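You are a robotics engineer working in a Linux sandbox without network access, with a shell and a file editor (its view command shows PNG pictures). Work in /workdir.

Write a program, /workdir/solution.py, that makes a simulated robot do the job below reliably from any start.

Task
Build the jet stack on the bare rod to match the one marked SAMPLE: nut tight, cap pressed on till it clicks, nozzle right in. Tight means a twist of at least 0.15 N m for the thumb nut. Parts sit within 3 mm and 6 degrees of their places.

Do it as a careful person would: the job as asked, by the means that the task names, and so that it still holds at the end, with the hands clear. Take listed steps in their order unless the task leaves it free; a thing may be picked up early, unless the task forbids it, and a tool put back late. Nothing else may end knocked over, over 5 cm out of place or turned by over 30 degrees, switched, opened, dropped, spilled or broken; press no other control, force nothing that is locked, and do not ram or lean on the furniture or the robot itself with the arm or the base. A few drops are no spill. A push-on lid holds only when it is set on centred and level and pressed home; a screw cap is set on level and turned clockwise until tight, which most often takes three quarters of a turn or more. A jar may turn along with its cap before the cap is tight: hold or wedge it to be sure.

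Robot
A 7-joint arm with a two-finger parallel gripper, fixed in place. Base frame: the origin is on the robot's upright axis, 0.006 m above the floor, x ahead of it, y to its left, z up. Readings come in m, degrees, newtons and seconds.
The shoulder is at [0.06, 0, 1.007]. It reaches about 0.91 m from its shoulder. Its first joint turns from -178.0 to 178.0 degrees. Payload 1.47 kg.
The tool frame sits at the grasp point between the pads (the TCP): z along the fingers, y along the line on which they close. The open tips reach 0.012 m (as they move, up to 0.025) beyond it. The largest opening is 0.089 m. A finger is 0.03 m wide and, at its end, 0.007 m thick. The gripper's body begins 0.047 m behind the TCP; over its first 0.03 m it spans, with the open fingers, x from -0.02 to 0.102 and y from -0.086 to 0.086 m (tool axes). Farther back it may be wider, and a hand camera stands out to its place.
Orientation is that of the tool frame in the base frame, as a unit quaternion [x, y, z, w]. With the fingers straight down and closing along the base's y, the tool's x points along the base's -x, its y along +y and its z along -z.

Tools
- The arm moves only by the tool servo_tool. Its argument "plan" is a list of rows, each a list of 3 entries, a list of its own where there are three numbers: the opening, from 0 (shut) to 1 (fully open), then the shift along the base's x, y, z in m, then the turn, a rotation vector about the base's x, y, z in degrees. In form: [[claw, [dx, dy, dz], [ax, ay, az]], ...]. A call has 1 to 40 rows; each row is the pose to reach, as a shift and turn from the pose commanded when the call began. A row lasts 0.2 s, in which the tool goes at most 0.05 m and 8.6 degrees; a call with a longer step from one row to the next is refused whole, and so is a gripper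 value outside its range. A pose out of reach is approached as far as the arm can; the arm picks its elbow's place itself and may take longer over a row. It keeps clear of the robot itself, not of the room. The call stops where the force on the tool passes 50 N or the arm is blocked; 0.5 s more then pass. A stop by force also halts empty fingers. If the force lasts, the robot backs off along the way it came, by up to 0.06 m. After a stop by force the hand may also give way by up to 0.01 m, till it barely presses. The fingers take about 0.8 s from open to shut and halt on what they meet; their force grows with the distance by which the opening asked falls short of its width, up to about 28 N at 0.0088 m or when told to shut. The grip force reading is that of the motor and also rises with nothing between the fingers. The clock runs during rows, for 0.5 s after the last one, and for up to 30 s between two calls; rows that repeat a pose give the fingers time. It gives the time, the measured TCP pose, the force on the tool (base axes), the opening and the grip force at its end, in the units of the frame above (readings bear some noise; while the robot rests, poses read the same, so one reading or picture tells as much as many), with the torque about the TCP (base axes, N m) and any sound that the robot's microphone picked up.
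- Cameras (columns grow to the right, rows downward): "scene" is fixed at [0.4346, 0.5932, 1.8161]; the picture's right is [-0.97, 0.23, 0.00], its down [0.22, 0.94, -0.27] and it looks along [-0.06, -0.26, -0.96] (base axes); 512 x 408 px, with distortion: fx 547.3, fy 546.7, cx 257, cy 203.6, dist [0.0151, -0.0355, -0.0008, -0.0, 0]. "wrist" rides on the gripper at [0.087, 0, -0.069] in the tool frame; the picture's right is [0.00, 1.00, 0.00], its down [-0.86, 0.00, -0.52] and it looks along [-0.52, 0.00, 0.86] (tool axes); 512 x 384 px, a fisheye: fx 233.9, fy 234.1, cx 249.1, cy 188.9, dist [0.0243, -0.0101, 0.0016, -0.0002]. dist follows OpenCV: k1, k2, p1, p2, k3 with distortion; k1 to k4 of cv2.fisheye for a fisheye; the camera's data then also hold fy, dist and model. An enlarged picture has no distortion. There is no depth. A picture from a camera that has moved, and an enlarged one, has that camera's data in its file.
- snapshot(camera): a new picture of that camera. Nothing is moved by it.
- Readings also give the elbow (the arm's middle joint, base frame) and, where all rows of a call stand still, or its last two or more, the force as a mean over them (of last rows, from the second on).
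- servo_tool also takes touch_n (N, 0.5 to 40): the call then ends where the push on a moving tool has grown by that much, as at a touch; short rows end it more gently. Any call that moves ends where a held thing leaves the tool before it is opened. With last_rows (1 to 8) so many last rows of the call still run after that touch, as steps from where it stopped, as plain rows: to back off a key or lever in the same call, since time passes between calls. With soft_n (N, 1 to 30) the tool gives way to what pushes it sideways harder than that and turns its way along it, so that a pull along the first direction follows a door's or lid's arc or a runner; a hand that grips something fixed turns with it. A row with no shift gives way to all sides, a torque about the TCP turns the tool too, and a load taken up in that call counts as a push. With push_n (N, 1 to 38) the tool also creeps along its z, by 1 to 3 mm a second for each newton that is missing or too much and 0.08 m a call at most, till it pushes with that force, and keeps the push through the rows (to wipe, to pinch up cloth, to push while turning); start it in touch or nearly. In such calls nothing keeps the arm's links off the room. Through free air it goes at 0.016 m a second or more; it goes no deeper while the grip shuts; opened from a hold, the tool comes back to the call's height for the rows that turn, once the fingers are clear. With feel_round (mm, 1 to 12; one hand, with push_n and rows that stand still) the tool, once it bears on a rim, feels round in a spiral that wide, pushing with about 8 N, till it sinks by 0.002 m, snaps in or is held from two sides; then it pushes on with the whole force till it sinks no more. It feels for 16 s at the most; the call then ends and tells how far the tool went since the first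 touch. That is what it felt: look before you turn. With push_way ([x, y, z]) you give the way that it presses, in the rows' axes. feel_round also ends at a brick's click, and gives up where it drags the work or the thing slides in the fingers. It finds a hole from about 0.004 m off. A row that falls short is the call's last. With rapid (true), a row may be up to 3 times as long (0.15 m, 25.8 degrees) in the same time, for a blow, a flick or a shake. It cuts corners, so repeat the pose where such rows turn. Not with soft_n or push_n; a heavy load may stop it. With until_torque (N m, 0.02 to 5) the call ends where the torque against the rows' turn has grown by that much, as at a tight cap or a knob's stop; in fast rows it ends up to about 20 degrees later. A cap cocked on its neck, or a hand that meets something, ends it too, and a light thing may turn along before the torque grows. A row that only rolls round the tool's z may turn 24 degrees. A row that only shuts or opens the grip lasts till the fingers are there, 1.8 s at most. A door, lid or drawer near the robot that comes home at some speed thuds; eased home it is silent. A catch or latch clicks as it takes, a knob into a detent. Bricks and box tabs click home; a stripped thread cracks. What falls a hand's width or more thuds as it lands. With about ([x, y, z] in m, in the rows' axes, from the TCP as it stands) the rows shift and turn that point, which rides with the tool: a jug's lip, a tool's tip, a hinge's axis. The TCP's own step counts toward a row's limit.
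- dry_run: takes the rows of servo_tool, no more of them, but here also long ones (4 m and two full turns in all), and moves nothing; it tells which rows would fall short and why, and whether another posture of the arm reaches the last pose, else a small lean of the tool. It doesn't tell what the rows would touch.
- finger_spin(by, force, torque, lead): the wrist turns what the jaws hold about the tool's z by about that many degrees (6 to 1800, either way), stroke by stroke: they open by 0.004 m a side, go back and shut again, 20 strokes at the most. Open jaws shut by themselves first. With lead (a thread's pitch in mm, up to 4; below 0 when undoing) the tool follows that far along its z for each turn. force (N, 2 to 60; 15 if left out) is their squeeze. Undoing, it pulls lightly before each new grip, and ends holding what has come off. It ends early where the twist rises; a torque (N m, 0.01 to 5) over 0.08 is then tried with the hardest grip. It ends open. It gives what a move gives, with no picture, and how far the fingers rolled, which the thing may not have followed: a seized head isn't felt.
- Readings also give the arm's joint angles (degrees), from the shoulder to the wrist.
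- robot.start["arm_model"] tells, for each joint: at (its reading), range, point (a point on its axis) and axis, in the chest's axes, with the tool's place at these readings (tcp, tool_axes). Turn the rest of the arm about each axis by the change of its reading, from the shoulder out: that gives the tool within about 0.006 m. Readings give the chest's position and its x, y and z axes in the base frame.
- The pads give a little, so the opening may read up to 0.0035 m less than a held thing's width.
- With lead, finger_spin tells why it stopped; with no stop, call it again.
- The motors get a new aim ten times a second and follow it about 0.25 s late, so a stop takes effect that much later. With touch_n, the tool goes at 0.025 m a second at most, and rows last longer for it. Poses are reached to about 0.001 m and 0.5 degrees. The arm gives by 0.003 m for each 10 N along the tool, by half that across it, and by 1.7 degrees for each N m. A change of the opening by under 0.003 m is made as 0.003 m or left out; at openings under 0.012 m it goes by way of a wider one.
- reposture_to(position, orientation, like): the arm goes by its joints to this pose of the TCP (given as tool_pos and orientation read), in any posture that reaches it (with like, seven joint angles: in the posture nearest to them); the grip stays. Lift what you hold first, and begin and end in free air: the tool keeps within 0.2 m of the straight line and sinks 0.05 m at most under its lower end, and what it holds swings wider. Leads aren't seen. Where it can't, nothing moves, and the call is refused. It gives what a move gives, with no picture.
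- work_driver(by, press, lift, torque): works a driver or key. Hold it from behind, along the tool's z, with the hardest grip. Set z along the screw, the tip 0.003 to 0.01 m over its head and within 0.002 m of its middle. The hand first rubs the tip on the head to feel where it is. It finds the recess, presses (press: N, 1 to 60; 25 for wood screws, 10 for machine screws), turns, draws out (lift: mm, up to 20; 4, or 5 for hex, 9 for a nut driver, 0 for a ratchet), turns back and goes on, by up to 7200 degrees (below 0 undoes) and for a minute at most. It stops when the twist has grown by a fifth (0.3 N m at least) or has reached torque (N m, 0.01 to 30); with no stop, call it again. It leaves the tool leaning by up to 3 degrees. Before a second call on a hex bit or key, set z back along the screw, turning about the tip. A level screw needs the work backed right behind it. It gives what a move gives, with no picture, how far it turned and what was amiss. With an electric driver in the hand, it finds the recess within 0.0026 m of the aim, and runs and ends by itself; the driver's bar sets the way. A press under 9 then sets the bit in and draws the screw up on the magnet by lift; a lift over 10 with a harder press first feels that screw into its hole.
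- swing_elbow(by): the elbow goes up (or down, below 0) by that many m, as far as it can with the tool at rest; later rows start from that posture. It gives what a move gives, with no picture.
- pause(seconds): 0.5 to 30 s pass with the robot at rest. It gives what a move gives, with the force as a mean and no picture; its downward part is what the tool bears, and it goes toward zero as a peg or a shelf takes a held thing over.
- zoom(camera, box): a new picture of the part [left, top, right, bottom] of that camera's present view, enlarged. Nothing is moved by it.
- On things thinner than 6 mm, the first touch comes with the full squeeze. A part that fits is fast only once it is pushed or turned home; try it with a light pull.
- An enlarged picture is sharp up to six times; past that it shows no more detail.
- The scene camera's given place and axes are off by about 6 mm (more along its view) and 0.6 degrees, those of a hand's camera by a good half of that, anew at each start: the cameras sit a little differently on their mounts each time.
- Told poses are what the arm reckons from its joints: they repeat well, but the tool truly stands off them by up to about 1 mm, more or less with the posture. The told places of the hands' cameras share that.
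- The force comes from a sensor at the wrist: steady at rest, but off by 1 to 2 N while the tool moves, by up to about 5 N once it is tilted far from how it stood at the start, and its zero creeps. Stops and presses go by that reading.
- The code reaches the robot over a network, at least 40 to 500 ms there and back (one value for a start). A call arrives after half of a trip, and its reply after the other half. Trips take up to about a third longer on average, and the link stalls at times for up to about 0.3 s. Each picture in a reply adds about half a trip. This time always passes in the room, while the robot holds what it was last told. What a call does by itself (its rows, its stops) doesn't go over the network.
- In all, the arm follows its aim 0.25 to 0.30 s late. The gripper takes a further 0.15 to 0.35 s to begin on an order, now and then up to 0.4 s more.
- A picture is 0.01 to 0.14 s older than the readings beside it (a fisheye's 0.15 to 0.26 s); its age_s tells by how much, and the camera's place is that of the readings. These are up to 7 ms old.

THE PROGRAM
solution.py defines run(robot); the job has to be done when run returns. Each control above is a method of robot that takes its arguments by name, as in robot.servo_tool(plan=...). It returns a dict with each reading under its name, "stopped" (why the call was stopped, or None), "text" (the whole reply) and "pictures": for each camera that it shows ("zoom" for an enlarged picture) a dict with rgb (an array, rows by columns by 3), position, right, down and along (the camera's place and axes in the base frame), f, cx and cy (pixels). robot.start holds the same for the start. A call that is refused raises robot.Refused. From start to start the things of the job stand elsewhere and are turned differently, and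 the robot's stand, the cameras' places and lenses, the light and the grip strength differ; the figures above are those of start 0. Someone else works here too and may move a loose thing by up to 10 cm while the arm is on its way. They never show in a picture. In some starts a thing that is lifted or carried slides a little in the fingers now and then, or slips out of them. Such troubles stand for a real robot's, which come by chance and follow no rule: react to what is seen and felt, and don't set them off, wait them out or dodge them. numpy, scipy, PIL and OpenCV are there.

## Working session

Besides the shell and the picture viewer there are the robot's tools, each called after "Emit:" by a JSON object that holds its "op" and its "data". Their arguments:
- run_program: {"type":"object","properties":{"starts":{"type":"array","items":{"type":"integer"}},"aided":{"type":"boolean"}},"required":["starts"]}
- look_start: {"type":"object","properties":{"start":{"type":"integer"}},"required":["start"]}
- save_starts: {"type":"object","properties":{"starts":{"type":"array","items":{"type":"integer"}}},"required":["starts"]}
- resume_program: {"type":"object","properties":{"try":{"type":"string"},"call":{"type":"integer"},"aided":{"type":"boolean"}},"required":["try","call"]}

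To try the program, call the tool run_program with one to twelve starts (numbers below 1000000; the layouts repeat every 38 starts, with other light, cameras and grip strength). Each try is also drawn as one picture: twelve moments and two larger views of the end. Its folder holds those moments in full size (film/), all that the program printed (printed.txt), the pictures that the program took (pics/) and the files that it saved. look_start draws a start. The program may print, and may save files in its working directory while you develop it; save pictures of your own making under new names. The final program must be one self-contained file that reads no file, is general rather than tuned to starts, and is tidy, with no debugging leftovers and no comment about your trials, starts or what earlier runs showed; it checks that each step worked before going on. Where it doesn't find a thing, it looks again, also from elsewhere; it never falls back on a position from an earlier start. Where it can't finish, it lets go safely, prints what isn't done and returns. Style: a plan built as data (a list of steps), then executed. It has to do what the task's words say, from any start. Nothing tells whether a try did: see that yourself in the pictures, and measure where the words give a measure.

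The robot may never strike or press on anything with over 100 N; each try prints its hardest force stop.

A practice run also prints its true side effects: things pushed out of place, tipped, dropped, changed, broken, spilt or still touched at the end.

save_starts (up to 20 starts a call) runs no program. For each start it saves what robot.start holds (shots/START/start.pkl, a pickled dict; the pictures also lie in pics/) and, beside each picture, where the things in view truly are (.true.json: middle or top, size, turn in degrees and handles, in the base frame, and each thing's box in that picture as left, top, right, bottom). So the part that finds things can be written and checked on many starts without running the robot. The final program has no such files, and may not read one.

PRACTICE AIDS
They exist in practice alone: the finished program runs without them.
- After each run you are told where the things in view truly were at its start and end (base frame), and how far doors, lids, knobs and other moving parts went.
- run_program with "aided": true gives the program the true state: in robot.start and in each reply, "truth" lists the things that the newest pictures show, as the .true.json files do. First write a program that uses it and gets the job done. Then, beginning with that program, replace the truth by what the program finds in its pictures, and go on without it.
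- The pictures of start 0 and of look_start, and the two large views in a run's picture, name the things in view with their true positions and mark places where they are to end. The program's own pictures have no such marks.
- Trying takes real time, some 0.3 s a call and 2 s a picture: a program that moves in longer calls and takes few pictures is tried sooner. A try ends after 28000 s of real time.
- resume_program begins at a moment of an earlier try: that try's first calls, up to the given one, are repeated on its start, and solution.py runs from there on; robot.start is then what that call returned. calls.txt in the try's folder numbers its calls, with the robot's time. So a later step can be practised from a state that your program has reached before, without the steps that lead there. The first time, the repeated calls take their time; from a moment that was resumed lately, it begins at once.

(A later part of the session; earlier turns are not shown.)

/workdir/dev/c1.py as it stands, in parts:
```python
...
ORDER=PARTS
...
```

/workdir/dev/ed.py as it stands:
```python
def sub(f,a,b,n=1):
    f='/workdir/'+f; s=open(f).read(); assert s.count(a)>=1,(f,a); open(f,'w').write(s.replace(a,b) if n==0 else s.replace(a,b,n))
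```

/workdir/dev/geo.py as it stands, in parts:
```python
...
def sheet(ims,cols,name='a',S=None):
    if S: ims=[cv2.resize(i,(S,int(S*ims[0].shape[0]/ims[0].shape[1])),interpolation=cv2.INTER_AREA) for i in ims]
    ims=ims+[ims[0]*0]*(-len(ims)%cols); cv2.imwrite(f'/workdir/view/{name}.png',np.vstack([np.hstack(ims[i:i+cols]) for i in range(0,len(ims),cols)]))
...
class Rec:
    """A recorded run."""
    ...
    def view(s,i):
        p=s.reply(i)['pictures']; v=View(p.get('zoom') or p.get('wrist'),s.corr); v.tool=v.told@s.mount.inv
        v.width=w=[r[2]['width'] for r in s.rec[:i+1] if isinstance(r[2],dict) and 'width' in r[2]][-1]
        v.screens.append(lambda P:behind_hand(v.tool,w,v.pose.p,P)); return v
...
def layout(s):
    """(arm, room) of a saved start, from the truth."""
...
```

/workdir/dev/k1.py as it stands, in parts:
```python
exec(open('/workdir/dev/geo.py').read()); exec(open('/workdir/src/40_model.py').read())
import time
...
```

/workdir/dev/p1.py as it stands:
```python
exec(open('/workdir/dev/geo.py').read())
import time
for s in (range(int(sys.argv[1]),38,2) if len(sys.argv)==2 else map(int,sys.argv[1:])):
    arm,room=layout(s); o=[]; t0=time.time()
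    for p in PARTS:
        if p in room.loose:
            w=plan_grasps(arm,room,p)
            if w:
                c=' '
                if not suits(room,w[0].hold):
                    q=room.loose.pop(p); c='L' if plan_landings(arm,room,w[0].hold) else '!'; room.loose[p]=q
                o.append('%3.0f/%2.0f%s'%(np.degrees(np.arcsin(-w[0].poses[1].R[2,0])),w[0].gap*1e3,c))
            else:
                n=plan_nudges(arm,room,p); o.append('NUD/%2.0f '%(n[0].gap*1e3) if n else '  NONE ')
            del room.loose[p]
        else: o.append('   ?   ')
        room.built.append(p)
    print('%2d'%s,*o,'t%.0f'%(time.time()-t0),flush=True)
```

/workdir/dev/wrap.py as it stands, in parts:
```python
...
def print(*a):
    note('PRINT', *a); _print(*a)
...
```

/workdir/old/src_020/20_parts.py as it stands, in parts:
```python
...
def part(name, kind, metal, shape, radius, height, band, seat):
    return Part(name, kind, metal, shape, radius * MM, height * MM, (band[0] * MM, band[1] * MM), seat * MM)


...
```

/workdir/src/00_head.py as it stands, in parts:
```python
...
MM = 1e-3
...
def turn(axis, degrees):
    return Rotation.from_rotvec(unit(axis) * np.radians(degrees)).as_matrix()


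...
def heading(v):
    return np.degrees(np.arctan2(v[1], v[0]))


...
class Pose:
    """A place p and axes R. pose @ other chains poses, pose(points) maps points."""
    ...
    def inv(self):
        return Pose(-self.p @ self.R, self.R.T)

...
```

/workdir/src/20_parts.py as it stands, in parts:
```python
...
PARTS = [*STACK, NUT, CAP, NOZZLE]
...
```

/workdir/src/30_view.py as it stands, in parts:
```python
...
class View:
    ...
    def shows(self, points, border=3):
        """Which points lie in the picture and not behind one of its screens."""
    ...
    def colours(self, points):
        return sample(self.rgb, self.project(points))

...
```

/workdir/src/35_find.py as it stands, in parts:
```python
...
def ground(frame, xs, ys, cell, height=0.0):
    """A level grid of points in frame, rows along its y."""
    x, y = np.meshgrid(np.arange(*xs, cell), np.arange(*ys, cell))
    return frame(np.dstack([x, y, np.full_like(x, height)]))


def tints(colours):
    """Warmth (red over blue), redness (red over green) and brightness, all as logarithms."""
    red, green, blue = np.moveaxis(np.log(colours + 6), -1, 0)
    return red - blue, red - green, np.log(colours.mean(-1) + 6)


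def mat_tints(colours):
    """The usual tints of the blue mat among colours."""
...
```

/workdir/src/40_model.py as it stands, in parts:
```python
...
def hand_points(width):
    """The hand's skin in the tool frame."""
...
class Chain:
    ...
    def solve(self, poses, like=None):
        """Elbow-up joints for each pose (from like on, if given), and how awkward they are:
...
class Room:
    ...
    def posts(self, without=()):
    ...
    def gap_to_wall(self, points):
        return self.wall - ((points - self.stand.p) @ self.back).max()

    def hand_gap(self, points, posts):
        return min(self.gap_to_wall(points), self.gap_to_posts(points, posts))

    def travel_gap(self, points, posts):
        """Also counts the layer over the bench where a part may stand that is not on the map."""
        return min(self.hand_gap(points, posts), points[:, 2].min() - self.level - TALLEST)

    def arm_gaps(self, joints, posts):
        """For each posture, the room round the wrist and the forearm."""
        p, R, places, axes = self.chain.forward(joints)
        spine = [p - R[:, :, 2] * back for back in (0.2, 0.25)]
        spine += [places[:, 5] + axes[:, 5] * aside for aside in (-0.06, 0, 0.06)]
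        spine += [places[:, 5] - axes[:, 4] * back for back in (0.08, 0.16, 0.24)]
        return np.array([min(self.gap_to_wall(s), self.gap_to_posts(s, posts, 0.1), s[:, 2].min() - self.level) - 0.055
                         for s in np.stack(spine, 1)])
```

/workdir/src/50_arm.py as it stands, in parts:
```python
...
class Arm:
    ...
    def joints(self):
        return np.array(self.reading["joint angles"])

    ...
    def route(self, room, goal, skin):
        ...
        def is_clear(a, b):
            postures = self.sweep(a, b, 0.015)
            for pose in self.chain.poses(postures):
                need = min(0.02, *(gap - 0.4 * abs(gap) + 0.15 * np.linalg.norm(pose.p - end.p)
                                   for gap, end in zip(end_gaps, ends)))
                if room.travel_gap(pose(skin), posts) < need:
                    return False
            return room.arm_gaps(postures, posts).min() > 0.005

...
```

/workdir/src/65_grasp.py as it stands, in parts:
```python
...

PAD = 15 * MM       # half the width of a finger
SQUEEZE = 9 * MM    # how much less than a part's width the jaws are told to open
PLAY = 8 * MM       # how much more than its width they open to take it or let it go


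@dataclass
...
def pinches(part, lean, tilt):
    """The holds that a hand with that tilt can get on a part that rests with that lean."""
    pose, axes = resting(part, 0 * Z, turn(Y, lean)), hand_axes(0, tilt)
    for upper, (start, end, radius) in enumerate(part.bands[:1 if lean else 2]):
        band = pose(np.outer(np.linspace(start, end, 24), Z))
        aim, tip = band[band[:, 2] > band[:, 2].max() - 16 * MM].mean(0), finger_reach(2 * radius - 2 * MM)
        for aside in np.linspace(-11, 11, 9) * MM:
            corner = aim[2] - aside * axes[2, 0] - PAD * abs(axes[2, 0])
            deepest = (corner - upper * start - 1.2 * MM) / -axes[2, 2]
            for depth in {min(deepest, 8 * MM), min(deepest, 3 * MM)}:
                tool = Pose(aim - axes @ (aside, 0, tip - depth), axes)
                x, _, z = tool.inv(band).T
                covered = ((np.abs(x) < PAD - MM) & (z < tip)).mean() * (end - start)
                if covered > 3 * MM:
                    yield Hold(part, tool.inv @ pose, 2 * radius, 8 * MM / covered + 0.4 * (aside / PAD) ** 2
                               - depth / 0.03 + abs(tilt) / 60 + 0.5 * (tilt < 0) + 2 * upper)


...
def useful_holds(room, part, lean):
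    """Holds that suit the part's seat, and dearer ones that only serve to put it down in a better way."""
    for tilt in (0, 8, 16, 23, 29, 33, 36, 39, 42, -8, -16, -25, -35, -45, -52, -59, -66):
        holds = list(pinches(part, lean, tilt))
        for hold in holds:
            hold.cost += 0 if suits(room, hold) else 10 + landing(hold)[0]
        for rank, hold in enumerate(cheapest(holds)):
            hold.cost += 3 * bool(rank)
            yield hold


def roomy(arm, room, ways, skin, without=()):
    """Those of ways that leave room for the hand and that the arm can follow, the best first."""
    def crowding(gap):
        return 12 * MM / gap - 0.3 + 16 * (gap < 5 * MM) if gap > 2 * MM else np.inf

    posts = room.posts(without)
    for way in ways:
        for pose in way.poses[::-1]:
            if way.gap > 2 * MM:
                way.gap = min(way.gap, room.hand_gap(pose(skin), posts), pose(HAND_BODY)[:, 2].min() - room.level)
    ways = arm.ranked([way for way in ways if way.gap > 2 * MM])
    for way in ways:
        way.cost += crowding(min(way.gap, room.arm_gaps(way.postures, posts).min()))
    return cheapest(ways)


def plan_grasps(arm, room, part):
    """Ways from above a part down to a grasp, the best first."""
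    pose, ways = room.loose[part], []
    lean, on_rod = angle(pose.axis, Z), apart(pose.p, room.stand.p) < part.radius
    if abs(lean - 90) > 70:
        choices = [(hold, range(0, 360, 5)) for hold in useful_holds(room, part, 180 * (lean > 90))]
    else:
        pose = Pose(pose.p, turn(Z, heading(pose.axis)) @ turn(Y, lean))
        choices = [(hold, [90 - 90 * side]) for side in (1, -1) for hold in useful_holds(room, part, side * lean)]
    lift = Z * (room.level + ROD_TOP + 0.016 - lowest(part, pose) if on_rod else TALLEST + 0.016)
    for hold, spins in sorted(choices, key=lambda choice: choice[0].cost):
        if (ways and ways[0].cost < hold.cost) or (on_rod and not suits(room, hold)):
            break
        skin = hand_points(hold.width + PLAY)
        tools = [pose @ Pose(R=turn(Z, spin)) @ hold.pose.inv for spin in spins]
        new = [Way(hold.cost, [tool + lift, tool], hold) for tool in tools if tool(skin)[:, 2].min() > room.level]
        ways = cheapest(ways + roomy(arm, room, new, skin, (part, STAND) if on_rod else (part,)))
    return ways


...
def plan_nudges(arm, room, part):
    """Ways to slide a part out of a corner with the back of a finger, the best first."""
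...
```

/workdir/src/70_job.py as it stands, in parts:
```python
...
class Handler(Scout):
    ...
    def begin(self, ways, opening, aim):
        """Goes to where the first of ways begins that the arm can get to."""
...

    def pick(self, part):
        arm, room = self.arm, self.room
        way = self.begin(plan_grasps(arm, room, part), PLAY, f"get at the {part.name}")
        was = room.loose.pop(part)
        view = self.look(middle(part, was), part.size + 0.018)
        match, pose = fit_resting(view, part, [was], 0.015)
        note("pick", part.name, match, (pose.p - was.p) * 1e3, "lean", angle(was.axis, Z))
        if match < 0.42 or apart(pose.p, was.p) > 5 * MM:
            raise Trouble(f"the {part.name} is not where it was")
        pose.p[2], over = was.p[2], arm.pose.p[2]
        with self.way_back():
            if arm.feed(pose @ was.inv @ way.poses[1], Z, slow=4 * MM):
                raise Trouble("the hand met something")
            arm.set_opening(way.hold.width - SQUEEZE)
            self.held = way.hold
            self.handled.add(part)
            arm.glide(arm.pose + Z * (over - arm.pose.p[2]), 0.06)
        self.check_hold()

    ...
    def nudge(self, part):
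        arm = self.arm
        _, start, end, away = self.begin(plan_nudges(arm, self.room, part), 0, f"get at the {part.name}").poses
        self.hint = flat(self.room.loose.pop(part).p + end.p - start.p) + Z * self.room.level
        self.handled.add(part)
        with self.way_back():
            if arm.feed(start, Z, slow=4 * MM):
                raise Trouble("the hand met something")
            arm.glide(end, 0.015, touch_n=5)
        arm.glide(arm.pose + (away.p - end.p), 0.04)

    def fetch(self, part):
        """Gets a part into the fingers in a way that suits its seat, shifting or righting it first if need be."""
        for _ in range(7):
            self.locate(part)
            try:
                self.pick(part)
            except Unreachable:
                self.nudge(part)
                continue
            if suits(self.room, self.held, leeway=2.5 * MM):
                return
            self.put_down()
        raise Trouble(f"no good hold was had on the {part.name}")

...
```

```bash
cd /workdir && cat > dev/c5.py <<'EOF'
__name__='x'
exec(open('/workdir/dev/c1.py').read())
arm,room=layout(12); p=PARTS[8]
for q in ORDER[:8]: room.loose.pop(q,None); room.built.append(q)
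pose=room.loose[p]; posts=room.posts((p,))
for tilt in (16,20,23,26,29,33,-16,-20,-25,-30,-35,-45,-52,-59,-66):
    R=[]
    for h in pinches(p,0,tilt):
        skin=hand_points(h.width+PLAY)
        for spin in np.arange(0,360,5)+heading(room.back):
            t=pose@Pose(R=turn(Z,spin))@h.pose.inv
            if t(skin)[:,2].min()>room.level: R.append((min(room.hand_gap(t(skin),posts),room.hand_gap((t+Z*.048)(skin),posts)),spin-heading(room.back),h.pose.p[0],room.gap_to_wall(t(skin)),t))
    if R:
        g,spin,a,w,t=max(R,key=lambda r:r[0]); j,st=arm.chain.solve([t+Z*.048,t]); print(tilt,'gap %.1f spin %.0f aside %.1f wall %.1f'%(g*1e3,spin,a*1e3,w*1e3),st,room.arm_gaps(j,posts)*1e3,j[1].round())
EOF
OMP_NUM_THREADS=1 python dev/c5.py; ls shots/12/pics
```

```text
16 gap -7.5 spin 0 aside 1.2 wall -7.5 [0.96 0.92] [22.64 15.07] [  62.   55.    0.   74.   -4.   36. -170.]
20 gap -1.7 spin 0 aside 4.3 wall -1.7 [0.74 0.72] [35.06  3.52] [  62.   53.    0.   79.   -6.   29. -168.]
23 gap -2.2 spin 0 aside 7.3 wall -2.2 [0.69 0.89] [40.93 -4.47] [  62.   52.    0.   82.   -7.   24. -166.]
26 gap -1.4 spin 0 aside 7.5 wall -1.4 [0.92 1.12] [ 33.33 -11.1 ] [  61.   51.    0.   86.  -11.   18. -163.]
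29 gap -3.6 spin 0 aside 10.4 wall -3.6 [1.11 1.26] [ 25.72 -17.11] [  61.   50.    0.   88.  -15.   13. -159.]
33 gap -2.4 spin 0 aside 10.7 wall -2.4 [1.24 1.25] [ 17.64 -20.7 ] [  60.   50.    0.   91.  -26.    7. -149.]
-16 gap -39.4 spin 240 aside -1.2 wall -39.4 [0.66 0.63] [-8.45 -8.44] [ 57.  61.   0.  59.  17.  52. -66.]
-20 gap -35.4 spin 125 aside -4.3 wall -35.4 [0.76 0.74] [  3.22 -13.66] [ 66.  63.   0.  56. -23.  55.  80.]
-25 gap -31.9 spin 235 aside -7.4 wall -31.9 [0.25 0.27] [12.25 12.25] [ 57.  57.   0.  70.  30.  41. -73.]
-30 gap -26.9 spin 130 aside -10.5 wall -26.9 [0.35 0.37] [ 10.91 -27.5 ] [ 68.  59.   0.  66. -38.  47.  88.]
-35 gap -20.7 spin 230 aside -10.8 wall -20.7 [0.14 0.23] [35.38 -3.34] [ 56.  53.   0.  79.  51.  33. -87.]
-45 gap -2.2 spin 180 aside -14.2 wall -2.2 [1.4 inf] [  0.84 -15.09] [ 69.  53.   0.  94.  44. -15. -32.]
-52 gap 0.0 spin 180 aside -14.5 wall 1.0 [1.13 0.86] [-10.41 -26.02] [ 67.  55.   0. 100.  23. -27. -12.]
-59 gap 0.0 spin 175 aside -14.9 wall 1.7 [0.67 0.48] [ 4.59 -9.96] [ 70.  59.   0.  98.  30. -38. -13.]
000_scene.json
000_scene.png
000_scene.true.json
000_wrist.json
000_wrist.png
000_wrist.true.json
```

View /workdir/runs/022_start7/film.png

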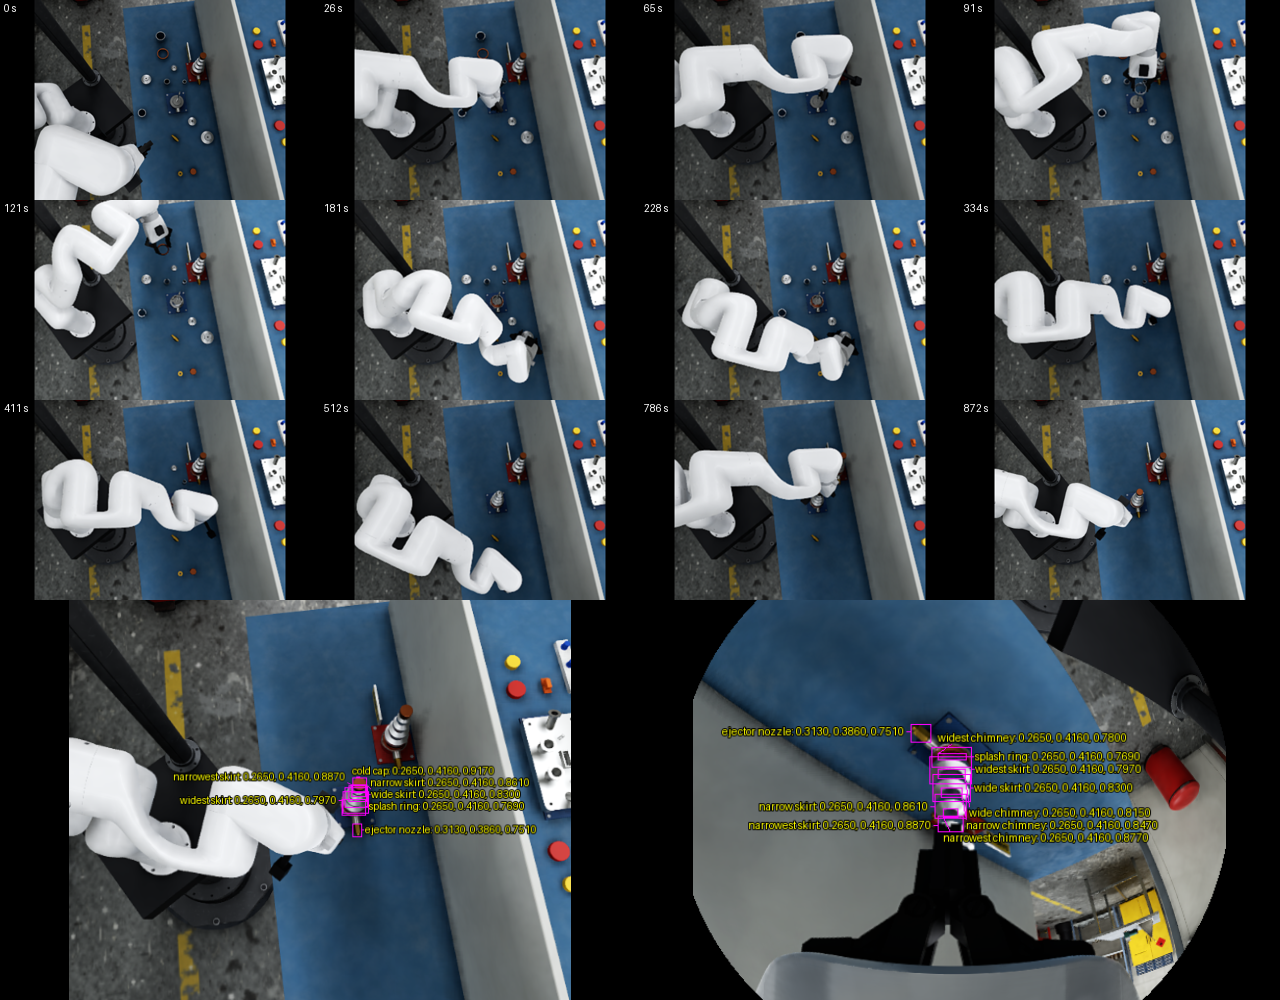

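```bash
cd /workdir && cat > /tmp/e.py <<'EOF'
exec(open('/workdir/dev/ed.py').read())
sub('src/65_grasp.py','covered > 3 * MM','covered > 1.4 * MM')
sub('src/65_grasp.py','np.linspace(-11, 11, 9) * MM','np.linspace(-11, 11, 13) * MM')
sub('src/65_grasp.py','(0, 8, 16, 23, 29,','(0, 8, 16, 20, 23, 29,')
sub('src/40_model.py','- self.level) - 0.055','- self.level) - 0.05')
sub('src/50_arm.py','posts).min() > 0.005','posts).min() > 0.01')
EOF
python /tmp/e.py; OMP_NUM_THREADS=1 python dev/p1.py 12 6 9 30; grep -h '^room' runs/022_*/log.txt; python dev/build.py
```

```text
12  33/33   39/13   39/13   39/18   33/26   29/27    0/40   20/29   20/ 2    0/40    0/40    8/12  t13
 6  33/33   39/13   39/13   23/27   33/26   29/29    0/33   23/ 4    0/40    8/40   20/40    8/31  t29
 9  33/33   39/13   39/13   23/40   33/26   29/40   20/ 9    0/36    0/10    8/40    0/40  -66/ 8L t11
30  39/20   39/13   39/12   23/37   33/26   29/40    0/18    0/40    8/ 8    0/40    0/40    8/20  t11
room [-150.51  125.45   -0.  ] [-0.    0.    0.02] -0.216 0.178
room [-149.78  124.85   -0.  ] [ 0.  0. -0.] -0.22 0.176
room [-150.21  125.37    0.  ] [-0.    0.   -0.06] -0.218 0.176
room [-149.42  124.95    0.  ] [ 0.    0.   -0.02] -0.216 0.176
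room [-149.21  123.96    0.  ] [-0.    0.   -0.21] -0.218 0.174
room [-150.18  125.4    -0.  ] [-0.   -0.   -0.06] -0.218 0.176
room [-150.11  126.09    0.  ] [ 0.   -0.   -0.01] -0.22 0.176
room [-150.98  124.8     0.  ] [0.   0.   0.09] -0.218 0.176
room [-150.35  125.18    0.  ] [ 0.    0.   -0.19] -0.22 0.176
room [-151.15  126.34   -0.  ] [0.   0.   0.32] -0.22 0.178
1827 lines
```

```bash
cd /workdir && cat > /tmp/e.py <<'EOF'
exec(open('/workdir/dev/ed.py').read())
sub('src/65_grasp.py','if gap > 2 * MM else np.inf','if gap > LEAST_GAP else np.inf')
sub('src/65_grasp.py','way.gap > 2 * MM','way.gap > LEAST_GAP',0)
sub('src/65_grasp.py','''PAD = 15 * MM       # half the width of a finger
SQUEEZE = 9 * MM    # how much less than a part's width the jaws are told to open
PLAY = 8 * MM       # how much more than its width they open to take it or let it go
''','''PAD = 15 * MM           # half the width of a finger
SQUEEZE = 9 * MM        # how much less than a part's width the jaws are told to open
PLAY = 8 * MM           # how much more than its width they open to take it or let it go
LEAST_GAP = 0.2 * MM    # the room round the hand below which it does not even feel its way
''')
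sub('src/70_job.py','''    def pick(self, part):
        arm, room = self.arm, self.room
        way = self.begin(plan_grasps(arm, room, part), PLAY''','''    def pick(self, part, grasps):
        arm, room = self.arm, self.room
        way = self.begin(grasps, PLAY''')
sub('src/70_job.py','''        _, start, end, away = self.begin(plan_nudges(arm, self.room, part), 0, f"get at the {part.name}").poses''','''        ways = comfortable(plan_nudges(arm, self.room, part))
        _, start, end, away = self.begin(ways, 0, f"get at the {part.name}").poses''')
sub('src/70_job.py','''            try:
                self.pick(part)
            except Unreachable:
                self.nudge(part)
                continue
''','''            grasps = plan_grasps(self.arm, self.room, part)
            try:
                self.pick(part, comfortable(grasps))
            except Unreachable:
                with suppress(Unreachable):
                    self.nudge(part)
                    continue
                self.pick(part, grasps)
''')
sub('src/65_grasp.py','''def plan_grasps(''','''def comfortable(ways):
    return [way for way in ways if way.gap > 3 * MM]


def plan_grasps(''')
EOF
python /tmp/e.py; python dev/build.py
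```

```text
1836 lines
```

Emit:
{"op": "run_program", "data": {"starts": [10,11,12,19,27,28], "aided": true}}

```text
start 10: the program ran to its end; ended at 3 s after 3 calls; force stops 0; side effects: none; picture: runs/025_start10/film.png
truly, at the start (base frame, m): splash ring middle [0.647, 0.14, 0.737], turned 30.0 degrees; widest chimney middle [0.485, -0.024, 0.748], turned 52.0 degrees; widest skirt middle [0.422, -0.306, 0.742], turned 119.0 degrees; wide chimney middle [0.565, -0.344, 0.746], turned 36.0 degrees; wide skirt middle [0.603, 0.035, 0.742], turned -54.0 degrees; narrow chimney middle [0.627, -0.077, 0.745], turned -22.0 degrees; narrow skirt middle [0.411, -0.177, 0.742], turned -77.0 degrees; narrowest chimney middle [0.37, -0.417, 0.744], turned 61.0 degrees; narrowest skirt middle [0.477, 0.134, 0.739], turned 168.0 degrees; ejector nozzle middle [0.693, -0.26, 0.74], turned -95.0 degrees; thumb nut middle [0.545, -0.445, 0.739], turned -150.0 degrees; cold cap middle [0.606, -0.546, 0.739], turned -97.0 degrees
truly, at the end (base frame, m): splash ring middle [0.647, 0.14, 0.737], turned 30.0 degrees; widest chimney middle [0.485, -0.024, 0.748], turned 52.0 degrees; widest skirt middle [0.422, -0.306, 0.742], turned 119.0 degrees; wide chimney middle [0.565, -0.344, 0.746], turned 36.0 degrees; wide skirt middle [0.603, 0.035, 0.742], turned -54.0 degrees; narrow chimney middle [0.627, -0.077, 0.745], turned -22.0 degrees; narrow skirt middle [0.411, -0.177, 0.742], turned -77.0 degrees; narrowest chimney middle [0.37, -0.417, 0.744], turned 61.0 degrees; narrowest skirt middle [0.477, 0.134, 0.739], turned 168.0 degrees; ejector nozzle middle [0.693, -0.26, 0.74], turned -95.0 degrees; thumb nut middle [0.545, -0.445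, 0.739], turned -150.0 degrees; cold cap middle [0.606, -0.546, 0.739], turned -97.0 degrees
One sighting is left out: the camera cannot get there
One sighting is left out: the camera cannot get there
One sighting is left out: the camera cannot get there
One sighting is left out: the camera cannot get there
One sighting is left out: the camera cannot get there
One sighting is left out: the camera cannot get there
Could not measure the stand: the stand was not seen from enough sides
One sighting is left out: the camera cannot get there
One sighting is left out: the camera cannot get there
One sighting is left out: the camera cannot get there
One sighting is left out: the camera cannot get there
One sighting is left out: the camera cannot get there
One sighting is left out: the camera cannot get there
Could not measure the stand: the stand was not seen from enough sides
One sighting is left out: the camera cannot get there
One sighting is left out: the camera cannot get there
One sighting is left out: the camera cannot get there
One sighting is left out: the camera cannot get there
One sighting is left out: the camera cannot get there
One sighting is left out: the camera cannot get there
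Could not measure the stand: the stand was not seen from enough sides
Not done: measure the stand; put the widest chimney in its place; put the splash ring in its place; put the widest skirt in its place; put the wide chimney in its place; put the wide skirt in its place; put the narrow chimney in its place; put the narrow skirt in its place; put the narrowest chimney in its place; put the narrowest skirt in its place; put the thumb nut in its place; tighten the thumb nut; put the cold cap in its place; press the cold cap on till it clicks; put the ejector nozzle in its place; push the ejector nozzle right in; take the hand clear

start 11: the program ran to its end; ended at 963 s after 442 calls; force stops 0; side effects: none; picture: runs/025_start11/film.png
truly, at the start (base frame, m): splash ring middle [0.577, 0.123, 0.74], turned -2.0 degrees; widest chimney middle [0.624, 0.32, 0.751], turned 130.0 degrees; widest skirt middle [0.683, -0.303, 0.745], turned 154.0 degrees; wide chimney middle [0.569, -0.24, 0.749], turned 127.0 degrees; wide skirt middle [0.593, 0.232, 0.745], turned 68.0 degrees; narrow chimney middle [0.501, -0.203, 0.748], turned -147.0 degrees; narrow skirt middle [0.547, 0.021, 0.745], turned -121.0 degrees; narrowest chimney middle [0.524, -0.427, 0.747], turned 135.0 degrees; narrowest skirt middle [0.691, -0.124, 0.742], turned -102.0 degrees; ejector nozzle middle [0.788, -0.06, 0.743], turned -78.0 degrees; thumb nut middle [0.586, -0.3, 0.741], turned -40.0 degrees; cold cap middle [0.646, -0.203, 0.742], turned -59.0 degrees
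truly, at the end (base frame, m): splash ring middle [0.648, 0.009, 0.77], turned 0.0 degrees; widest chimney middle [0.648, 0.009, 0.781], turned 77.0 degrees; widest skirt middle [0.648, 0.009, 0.798], turned 166.0 degrees; wide chimney middle [0.648, 0.009, 0.816], turned 164.0 degrees; wide skirt middle [0.648, 0.009, 0.831], turned 48.0 degrees; narrow chimney middle [0.648, 0.009, 0.848], turned 95.0 degrees; narrow skirt middle [0.648, 0.009, 0.861], turned -118.0 degrees; narrowest chimney middle [0.648, 0.009, 0.877], turned -173.0 degrees; narrowest skirt middle [0.648, 0.008, 0.887], turned -90.0 degrees; ejector nozzle middle [0.65, -0.048, 0.752], turned 126.0 degrees; cold cap middle [0.648, 0.009, 0.918], turned -44.0 degrees
Looking again: the stands are not in view
Could not put the widest chimney in its place: the widest chimney is not where it was
Could not put the narrow chimney in its place: stopped in row 4: the held thing left the tool
Could not put the cold cap in its place: stopped in row 6: the held thing left the tool
The stack is built: nut tight, cap clicked on, nozzle right in.

start 12: the program ran to its end; ended at 912 s after 360 calls; force stops 0; side effects: none; picture: runs/025_start12/film.png
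truly, at the start (base frame, m): splash ring middle [0.065, 0.643, 0.743], turned 30.0 degrees; widest chimney middle [0.178, 0.597, 0.754], turned -152.0 degrees; widest skirt middle [0.357, 0.332, 0.748], turned 72.0 degrees; wide chimney middle [0.268, 0.43, 0.752], turned -108.0 degrees; wide skirt middle [0.213, 0.496, 0.748], turned -21.0 degrees; narrow chimney middle [0.431, 0.421, 0.751], turned -66.0 degrees; narrow skirt middle [0.616, 0.241, 0.748], turned -54.0 degrees; narrowest chimney middle [0.678, 0.382, 0.75], turned -14.0 degrees; narrowest skirt middle [0.414, 0.643, 0.745], turned 109.0 degrees; ejector nozzle middle [0.452, 0.527, 0.746], turned -73.0 degrees; thumb nut middle [0.431, 0.284, 0.744], turned 92.0 degrees; cold cap middle [0.631, 0.304, 0.745], turned -78.0 degrees
truly, at the end (base frame, m): splash ring middle [0.355, 0.485, 0.773], turned -31.0 degrees; widest chimney middle [0.355, 0.484, 0.784], turned -178.0 degrees; widest skirt middle [0.355, 0.484, 0.801], turned 90.0 degrees; wide chimney middle [0.355, 0.484, 0.819], turned -105.0 degrees; wide skirt middle [0.356, 0.485, 0.834], turned -35.0 degrees; narrow chimney middle [0.356, 0.485, 0.851], turned -57.0 degrees; narrow skirt middle [0.356, 0.485, 0.865], turned -5.0 degrees; narrowest chimney middle [0.356, 0.485, 0.881], turned 44.0 degrees; narrowest skirt middle [0.356, 0.485, 0.891], turned 77.0 degrees; ejector nozzle middle [0.401, 0.451, 0.755], turned 179.0 degrees; cold cap middle [0.355, 0.484, 0.921], turned -53.0 degrees
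Could not put the wide skirt in its place: the wide skirt is not in the fingers
The stack is built: nut tight, cap clicked on, nozzle right in.

start 19: the program ran to its end; ended at 1353 s after 717 calls; force stops 0; side effects: none; picture: runs/025_start19/film.png
truly, at the start (base frame, m): splash ring middle [0.303, 0.519, 0.744], turned 94.0 degrees; widest chimney middle [0.546, 0.587, 0.755], turned 5.0 degrees; widest skirt middle [0.509, 0.461, 0.749], turned 19.0 degrees; wide chimney middle [0.548, 0.353, 0.753], turned -96.0 degrees; wide skirt middle [0.145, 0.582, 0.749], turned -166.0 degrees; narrow chimney middle [0.364, 0.475, 0.752], turned -145.0 degrees; narrow skirt middle [0.438, 0.409, 0.749], turned 135.0 degrees; narrowest chimney middle [0.345, 0.633, 0.751], turned 145.0 degrees; narrowest skirt middle [0.234, 0.635, 0.746], turned 32.0 degrees; ejector nozzle middle [0.618, 0.486, 0.747], turned -42.0 degrees; thumb nut middle [0.593, 0.227, 0.745], turned 35.0 degrees; cold cap middle [0.696, 0.289, 0.746], turned 48.0 degrees
truly, at the end (base frame, m): splash ring middle [0.418, 0.543, 0.774], turned 101.0 degrees; widest chimney middle [0.417, 0.542, 0.785], turned 43.0 degrees; widest skirt middle [0.417, 0.542, 0.802], turned 7.0 degrees; wide chimney middle [0.418, 0.542, 0.82], turned -108.0 degrees; wide skirt middle [0.417, 0.542, 0.835], turned 151.0 degrees; narrow chimney middle [0.418, 0.542, 0.852], turned -151.0 degrees; narrow skirt middle [0.417, 0.542, 0.865], turned -138.0 degrees; narrowest chimney middle [0.417, 0.542, 0.881], turned 117.0 degrees; narrowest skirt middle [0.417, 0.543, 0.891], turned 23.0 degrees; ejector nozzle middle [0.462, 0.508, 0.756], turned -133.0 degrees; thumb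 nut middle [0.417, 0.542, 0.905], turned 93.0 degrees; cold cap middle [0.417, 0.542, 0.922], turned 91.0 degrees
Could not put the widest chimney in its place: the widest chimney is not where it was
Could not put the ejector nozzle in its place: the ejector nozzle is not on its seat
Could not put the ejector nozzle in its place: the hand cannot get at the ejector nozzle
Could not put the ejector nozzle in its place: the hand cannot get at the ejector nozzle
Could not put the ejector nozzle in its place: the hand cannot get at the ejector nozzle
Could not put the ejector nozzle in its place: the hand cannot get at the ejector nozzle
Could not put the ejector nozzle in its place: the ejector nozzle is not to be seen
Could not put the ejector nozzle in its place: the hand cannot get at the ejector nozzle
Could not put the ejector nozzle in its place: the hand cannot get at the ejector nozzle
Could not put the ejector nozzle in its place: the hand cannot get at the ejector nozzle
Could not put the ejector nozzle in its place: the hand cannot get at the ejector nozzle
Could not put the ejector nozzle in its place: the hand cannot get at the ejector nozzle
Could not put the ejector nozzle in its place: the hand cannot get at the ejector nozzle
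Not done: put the ejector nozzle in its place; push the ejector nozzle right in; take the hand clear

start 27: the program ran to its end; ended at 867 s after 414 calls; force stops 0; side effects: none; picture: runs/025_start27/film.png
truly, at the start (base frame, m): splash ring middle [0.057, 0.452, 0.744], turned -23.0 degrees; widest chimney middle [-0.051, 0.44, 0.755], turned -1.0 degrees; widest skirt middle [0.175, 0.62, 0.749], turned -100.0 degrees; wide chimney middle [0.492, 0.567, 0.753], turned 125.0 degrees; wide skirt middle [-0.179, 0.55, 0.749], turned 41.0 degrees; narrow chimney middle [0.276, 0.438, 0.752], turned -148.0 degrees; narrow skirt middle [0.309, 0.599, 0.749], turned -47.0 degrees; narrowest chimney middle [0.386, 0.563, 0.751], turned -109.0 degrees; narrowest skirt middle [-0.103, 0.369, 0.746], turned 60.0 degrees; ejector nozzle middle [0.287, 0.693, 0.747], turned 38.0 degrees; thumb nut middle [0.451, 0.408, 0.745], turned 57.0 degrees; cold cap middle [0.382, 0.442, 0.746], turned -169.0 degrees
truly, at the end (base frame, m): splash ring middle [0.187, 0.521, 0.774], turned -28.0 degrees; widest chimney middle [0.187, 0.52, 0.785], turned -56.0 degrees; widest skirt middle [0.187, 0.52, 0.802], turned -90.0 degrees; wide chimney middle [0.187, 0.52, 0.82], turned 170.0 degrees; wide skirt middle [0.187, 0.52, 0.835], turned -9.0 degrees; narrow chimney middle [0.187, 0.52, 0.852], turned -138.0 degrees; narrow skirt middle [0.187, 0.521, 0.865], turned -32.0 degrees; narrowest chimney middle [0.187, 0.52, 0.881], turned -93.0 degrees; narrowest skirt middle [0.187, 0.521, 0.891], turned 26.0 degrees; ejector nozzle middle [0.159, 0.653, 0.747], turned 16.0 degrees; cold cap middle [0.187, 0.52, 0.922], turned -148.0 degrees
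Could not put the ejector nozzle in its place: the hand cannot get at the ejector nozzle
Could not put the ejector nozzle in its place: the hand cannot get at the ejector nozzle
Could not put the ejector nozzle in its place: the hand cannot get at the ejector nozzle
Could not put the ejector nozzle in its place: the hand cannot get at the ejector nozzle
Could not put the ejector nozzle in its place: the hand cannot get at the ejector nozzle
Could not put the ejector nozzle in its place: the hand cannot get at the ejector nozzle
Could not put the ejector nozzle in its place: the hand cannot get at the ejector nozzle
Could not put the ejector nozzle in its place: the hand cannot get at the ejector nozzle
Could not put the ejector nozzle in its place: the hand cannot get at the ejector nozzle
Could not put the ejector nozzle in its place: the hand cannot get at the ejector nozzle
Could not put the ejector nozzle in its place: the hand cannot get at the ejector nozzle
Could not put the ejector nozzle in its place: the hand cannot get at the ejector nozzle
Not done: put the ejector nozzle in its place; push the ejector nozzle right in; take the hand clear

start 28: the program ran to its end; ended at 950 s after 419 calls; force stops 0; side effects: none; picture: runs/025_start28/film.png
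truly, at the start (base frame, m): splash ring middle [0.275, 0.588, 0.738], turned 146.0 degrees; widest chimney middle [0.222, 0.476, 0.749], turned 29.0 degrees; widest skirt middle [0.759, 0.258, 0.743], turned -29.0 degrees; wide chimney middle [0.615, 0.241, 0.747], turned 158.0 degrees; wide skirt middle [0.38, 0.685, 0.743], turned -174.0 degrees; narrow chimney middle [0.339, 0.364, 0.746], turned 156.0 degrees; narrow skirt middle [0.435, 0.305, 0.743], turned -122.0 degrees; narrowest chimney middle [0.393, 0.243, 0.745], turned 11.0 degrees; narrowest skirt middle [0.583, 0.486, 0.74], turned -121.0 degrees; ejector nozzle middle [0.704, 0.362, 0.741], turned -42.0 degrees; thumb nut middle [0.656, 0.106, 0.74], turned 24.0 degrees; cold cap middle [0.743, 0.158, 0.74], turned 94.0 degrees
truly, at the end (base frame, m): splash ring middle [0.478, 0.407, 0.768], turned 113.0 degrees; widest chimney middle [0.478, 0.406, 0.779], turned 25.0 degrees; widest skirt middle [0.478, 0.406, 0.796], turned -28.0 degrees; wide chimney middle [0.478, 0.407, 0.814], turned 179.0 degrees; wide skirt middle [0.478, 0.407, 0.829], turned 118.0 degrees; narrow chimney middle [0.478, 0.407, 0.846], turned 167.0 degrees; narrow skirt middle [0.478, 0.407, 0.86], turned -116.0 degrees; narrowest chimney middle [0.478, 0.407, 0.876], turned 17.0 degrees; narrowest skirt middle [0.477, 0.407, 0.886], turned -95.0 degrees; ejector nozzle middle [0.518, 0.367, 0.751], turned 126.0 degrees; cold cap middle [0.477, 0.406, 0.916], turned 145.0 degrees
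The stack is built: nut tight, cap clicked on, nozzle right in.
```

```bash
cd /workdir && head -9 runs/025_start10/log.txt | cut -c1-200; cat > /tmp/t.py <<'EOF'
exec(open('/workdir/dev/geo.py').read())
for s in range(38):
    arm,room=layout(s); skin=hand_points(arm.opening)
    print(s,arm.joints.round(),room.stand.inv(arm.pose.p)*1e3,'%.0f %.0f'%(room.travel_gap(arm.pose(skin),room.posts())*1e3,room.arm_gaps([arm.joints],room.posts())[0]*1e3))
EOF
python /tmp/t.py | awk 'NR%2{printf "%s | ",$0;next}1' | sed 's/  */ /g'
```

```text
  #1 snapshot {}
   track [-0.11 -0.01 -0.02  0.    0.01 -0.01]
  #2 zoom {'box': [131, 134, 267, 270]}
   track [ 0.11  0.01  0.02 -0.   -0.01  0.01]
fit_stand 0.7415 [ 569.72 -158.64  724.3 ] [ 0.08  0.16 83.54]
  #3 zoom {'box': [206, 191, 318, 303]}
   track [ 0.01  0.    0.01  0.   -0.    0.  ]
fit_stand 0.7289 [711.58 -23.67 723.21] [ 0.12  0.21 83.53]
STEP measure the stand
0 [ 38. -9. -2. 92. -0. 97. -144.] [ 69.62 -215.83 441.9 ] 40 50 | 1 [-68. -3. 0. 88. 0. 95. 112.] [ 214.96 -171.6 427.6 ] 40 50
2 [ 73. -1. 7. 79. 0. 101. -100.] [-228.69 -161.41 454.1 ] 40 50 | 3 [ 76. -13. 0. 99. 0. 95. -103.] [-213.98 -125.04 423.8 ] 40 50
4 [ 71. -35. -35. 114. -19. 96. -141.] [ 12.59 -259.97 398.9 ] 40 50 | 5 [ 19. 3. 12. 82. -1. 96. -149.] [-32.54 9.58 419.1 ] 40 50
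6 [ 82. -11. 0. 103. 0. 88. -98.] [-387.63 -307.6 374.3 ] 40 50 | 7 [ 84. -34. -39. 98. -22. 108. -138.] [ 263.03 -202.76 467.7 ] 40 50
8 [-36. -24. 7. 102. 3. 101. 150.] [ 202.27 -383.12 445.1 ] 40 50 | 9 [-86. -39. 36. 105. 23. 107. 130.] [ 295.08 -277.85 445. ] 40 50
10 [-82. -44. 42. 111. 29. 103. 138.] [ -81.18 -190.54 410.6 ] 40 50 | 11 [-96. -42. 44. 111. 28. 101. 125.] [ 138.87 -278.02 400.5 ] 40 50
12 [ 60. -19. 1. 103. 0. 96. -119.] [ 4.02 -203.46 429.3 ] 40 50 | 13 [-84. -53. 32. 103. 30. 122. 133.] [ 124.73 -316.14 471.2 ] 40 50
14 [ 52. -0. 2. 89. 0. 91. -126.] [-198.41 -145.01 406.4 ] 40 50 | 15 [ 44. 1. 1. 92. 0. 87. -135.] [-29.87 10.29 366.8 ] 40 50
16 [ 70. -17. -34. 100. -9. 94. -143.] [ 72.62 -131.11 415.7 ] 40 50 | 17 [-80. -48. 43. 112. 31. 104. 141.] [ 172.36 -350.64 391.7 ] 40 50
18 [ 85. -11. 1. 92. 0. 100. -94.] [-229.37 -228.7 443.7 ] 40 50 | 19 [ 81. -37. -48. 96. -28. 108. -151.] [ 342.2 -427.15 449.4 ] 40 50
20 [-86. -58. 33. 112. 31. 118. 128.] [ 79.72 -299.32 422.1 ] 40 50 | 21 [ 63. -30. -40. 109. -19. 95. -155.] [ 104.04 -145.33 398.3 ] 40 50
22 [ 54. -11. 1. 86. 0. 105. -125.] [ -59.88 -249.76 471. ] 40 50 | 23 [ 16. 3. 14. 84. -1. 93. -149.] [182.57 -23.68 414.3 ] 40 50
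24 [ 54. -22. -13. 109. -5. 92. -139.] [-49.17 -90.08 401.8 ] 40 50 | 25 [ 85. -46. -49. 102. -35. 108. -146.] [ 140.72 -249.04 408.2 ] 40 50
26 [ 68. -11. 0. 106. 0. 86. -111.] [ -69.86 -198.58 378.9 ] 40 50 | 27 [107. 2. 1. 84. 0. 93. -72.] [-281.75 -18.48 410.6 ] 40 50
28 [ 43. -8. 2. 103. 0. 86. -136.] [ -7.56 -148.74 375. ] 40 50 | 29 [ 69. 7. 0. 82. 0. 91. -110.] [-329.39 -98.57 382.5 ] 40 50
30 [ 60. -4. 2. 91. 0. 93. -119.] [-183.86 -86.91 414.7 ] 40 50 | 31 [-99. -49. 43. 92. 37. 122. 134.] [ 68.6 -250.66 467.9 ] 40 50
32 [ 64. -43. -23. 116. -16. 104. -137.] [ -20.7 -338.02 420.8 ] 40 50 | 33 [ 65. -14. 3. 106. 1. 88. -113.] [ 50.52 -120.35 375.3 ] 40 50
34 [ 71. -34. -33. 114. -18. 95. -139.] [ 78.19 -198.34 392.6 ] 40 50 | 35 [-89. -54. 32. 110. 28. 116. 125.] [ 104.64 -386.55 442.7 ] 40 50
36 [-79. -51. 44. 114. 34. 105. 142.] [ 141.21 -308.14 379.7 ] 40 50 | 37 [ 69. -37. -38. 109. -22. 101. -147.] [ 205.99 -339.57 420.8 ] 40 50
```

```bash
cd /workdir && W=170 dev/lg 025_start19 'STEP put the ejector' | grep -e nozzle -e STOP -e '^stand' | grep -v '?' | head -32; echo; W=170 dev/lg 025_start27 'STEP put the ejector' | grep -e nozzle -e STOP | grep -v '?' | head -12
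```

```text
STEP put the ejector nozzle in its place
begin get at the ejector nozzle 4.2447 0.0362 15.0
 #326 {touch_n: 5, rows: 21, d: [-36.5, -47.6, 0.0]} t 748.7 p [621.3 489.3 764.6] F [0.6 0. 0.8] w 0.0 21.3 STOP stopped in row 7: TOUCH
scan [194.45 57.12 0. ] ejector nozzle 0.6507 90.0
begin get at the ejector nozzle 12.3631 0.04 16.0
pick ejector nozzle 0.732 [ 0.02 0.07 -0.1 ] lean 90.0
held ejector nozzle 0.7251 shift [-0.04 -0.28 0.78] turn [-0.03 -0.49 0.26] w 18.5
begin put the ejector nozzle down 2.6297 0.04 15.5137
 #345 {touch_n: 3.0, rows: 16, d: [0.0, 0.0, -50.0]} t 785.1 p [545.9 330.5 768. ] F [0.2 0. 1.3] w 18.5 20.4 STOP stopped in row 16: TOUCH
scan [231.35 -93.77 0. ] ejector nozzle 0.7673 90.0
begin get at the ejector nozzle 0.5911 0.04 8.0
pick ejector nozzle 0.6836 [0.27 0.03 0.1 ] lean 90.0
held ejector nozzle 0.434 shift [ 0.26 -0.55 0.3 ] turn [0.02 0.05 0.33] w 16.0
stand 0.6028 [-0.37 0.36 -0.54]
held ejector nozzle 0.4046 shift [ 0.34 0.04 -0.23] turn [ 0.01 0.13 -0.04] w 16.0
offer ejector nozzle [0. 0. 0.] [-0.95 0.4 1.43]
seated ejector nozzle 0.3153 [0.37 1.24 1.53] 1.0248
on stand ejector nozzle 0.4359 [ 0.17 -0.77 0.24] 1.75
on stand ejector nozzle 0.4104 [ 1.84 -3.98 -2.86] 0.7276
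PRINT Could not put the ejector nozzle in its place: the ejector nozzle is not on its seat
STEP put the ejector nozzle in its place
on stand ejector nozzle 0.4618 [ 0.1 -0.78 0.35] 1.6131
on stand ejector nozzle 0.3977 [ 2.22 -3.77 -2.44] 0.3926
scan [67.69 -0.33 0. ] ejector nozzle 0.6373 90.0
PRINT Could not put the ejector nozzle in its place: the hand cannot get at the ejector nozzle
STEP put the ejector nozzle in its place
on stand ejector nozzle 0.4468 [ 0.52 -1.05 0.32] 1.6941
on stand ejector nozzle 0.3992 [ 2.04 -3.84 -3.21] 0.6325
scan [67.69 -0.33 0. ] ejector nozzle 0.7199 90.0
PRINT Could not put the ejector nozzle in its place: the hand cannot get at the ejector nozzle
STEP put the ejector nozzle in its place
on stand ejector nozzle 0.4682 [ 0.14 -0.72 0.23] 1.6757

STEP put the ejector nozzle in its place
begin get at the ejector nozzle 8.5324 0.0086 30.0
scan [ 98.9 141.88 0. ] ejector nozzle 0.7088 90.0
begin get at the ejector nozzle 8.1448 0.0111 30.0
 #344 {touch_n: 5, rows: 20, d: [-54.2, -25.7, 0.0]} t 746.3 p [250.5 657.5 768.7] F [-0.3 0.1 -0.1] w 0.0 22.4 STOP stopped in row 19: TOUCH
scan [ 63.12 138.02 -0. ] ejector nozzle 0.7151 90.0
begin get at the ejector nozzle 7.4899 0.0082 33.2259
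scan [ 13.93 137.14 -0. ] ejector nozzle 0.7029 90.0
begin get at the ejector nozzle 9.0835 0.0057 33.2259
 #364 {touch_n: 5, rows: 20, d: [-45.7, -38.9, 0.0]} t 790.1 p [195.3 651.1 768.7] F [ 0.1 -0.8 1.7] w 0.0 21.7 STOP stopped in row 12: TOUCH
scan [ -4.26 132.88 -0. ] ejector nozzle 0.6632 90.0
PRINT Could not put the ejector nozzle in its place: the hand cannot get at the ejector nozzle
```

```bash
cd /workdir && cat > /tmp/t.py <<'EOF'
exec(open('/workdir/dev/geo.py').read())
st=pickle.load(open('/workdir/runs/025_start10/state.pkl','rb')); d=st['3']; print(d['front'],d['wall'])
r=Rec('025_start10'); v=r.view(1); stand=Pose(*d['stand'])
pts=ground(stand,(-.5,.5),(-.34,.34),2*MM); c=v.colours(pts); s=v.shows(pts); w=tints(c)[0]; m=mat_tints(c[s]); print(m)
a=(c*s[...,None])[::-1,:,::-1].astype(np.uint8); b=np.repeat(((w<m[0]/2)*s*255).astype(np.uint8)[::-1,:,None],3,2)
sheet([a.copy(),b.copy()],2)
EOF
python /tmp/t.py
```

```text
-0.17999999999999988 0.21600000000000047
[np.float32(-0.78287506), np.float32(-0.47858977), np.float32(4.4405656)]
```

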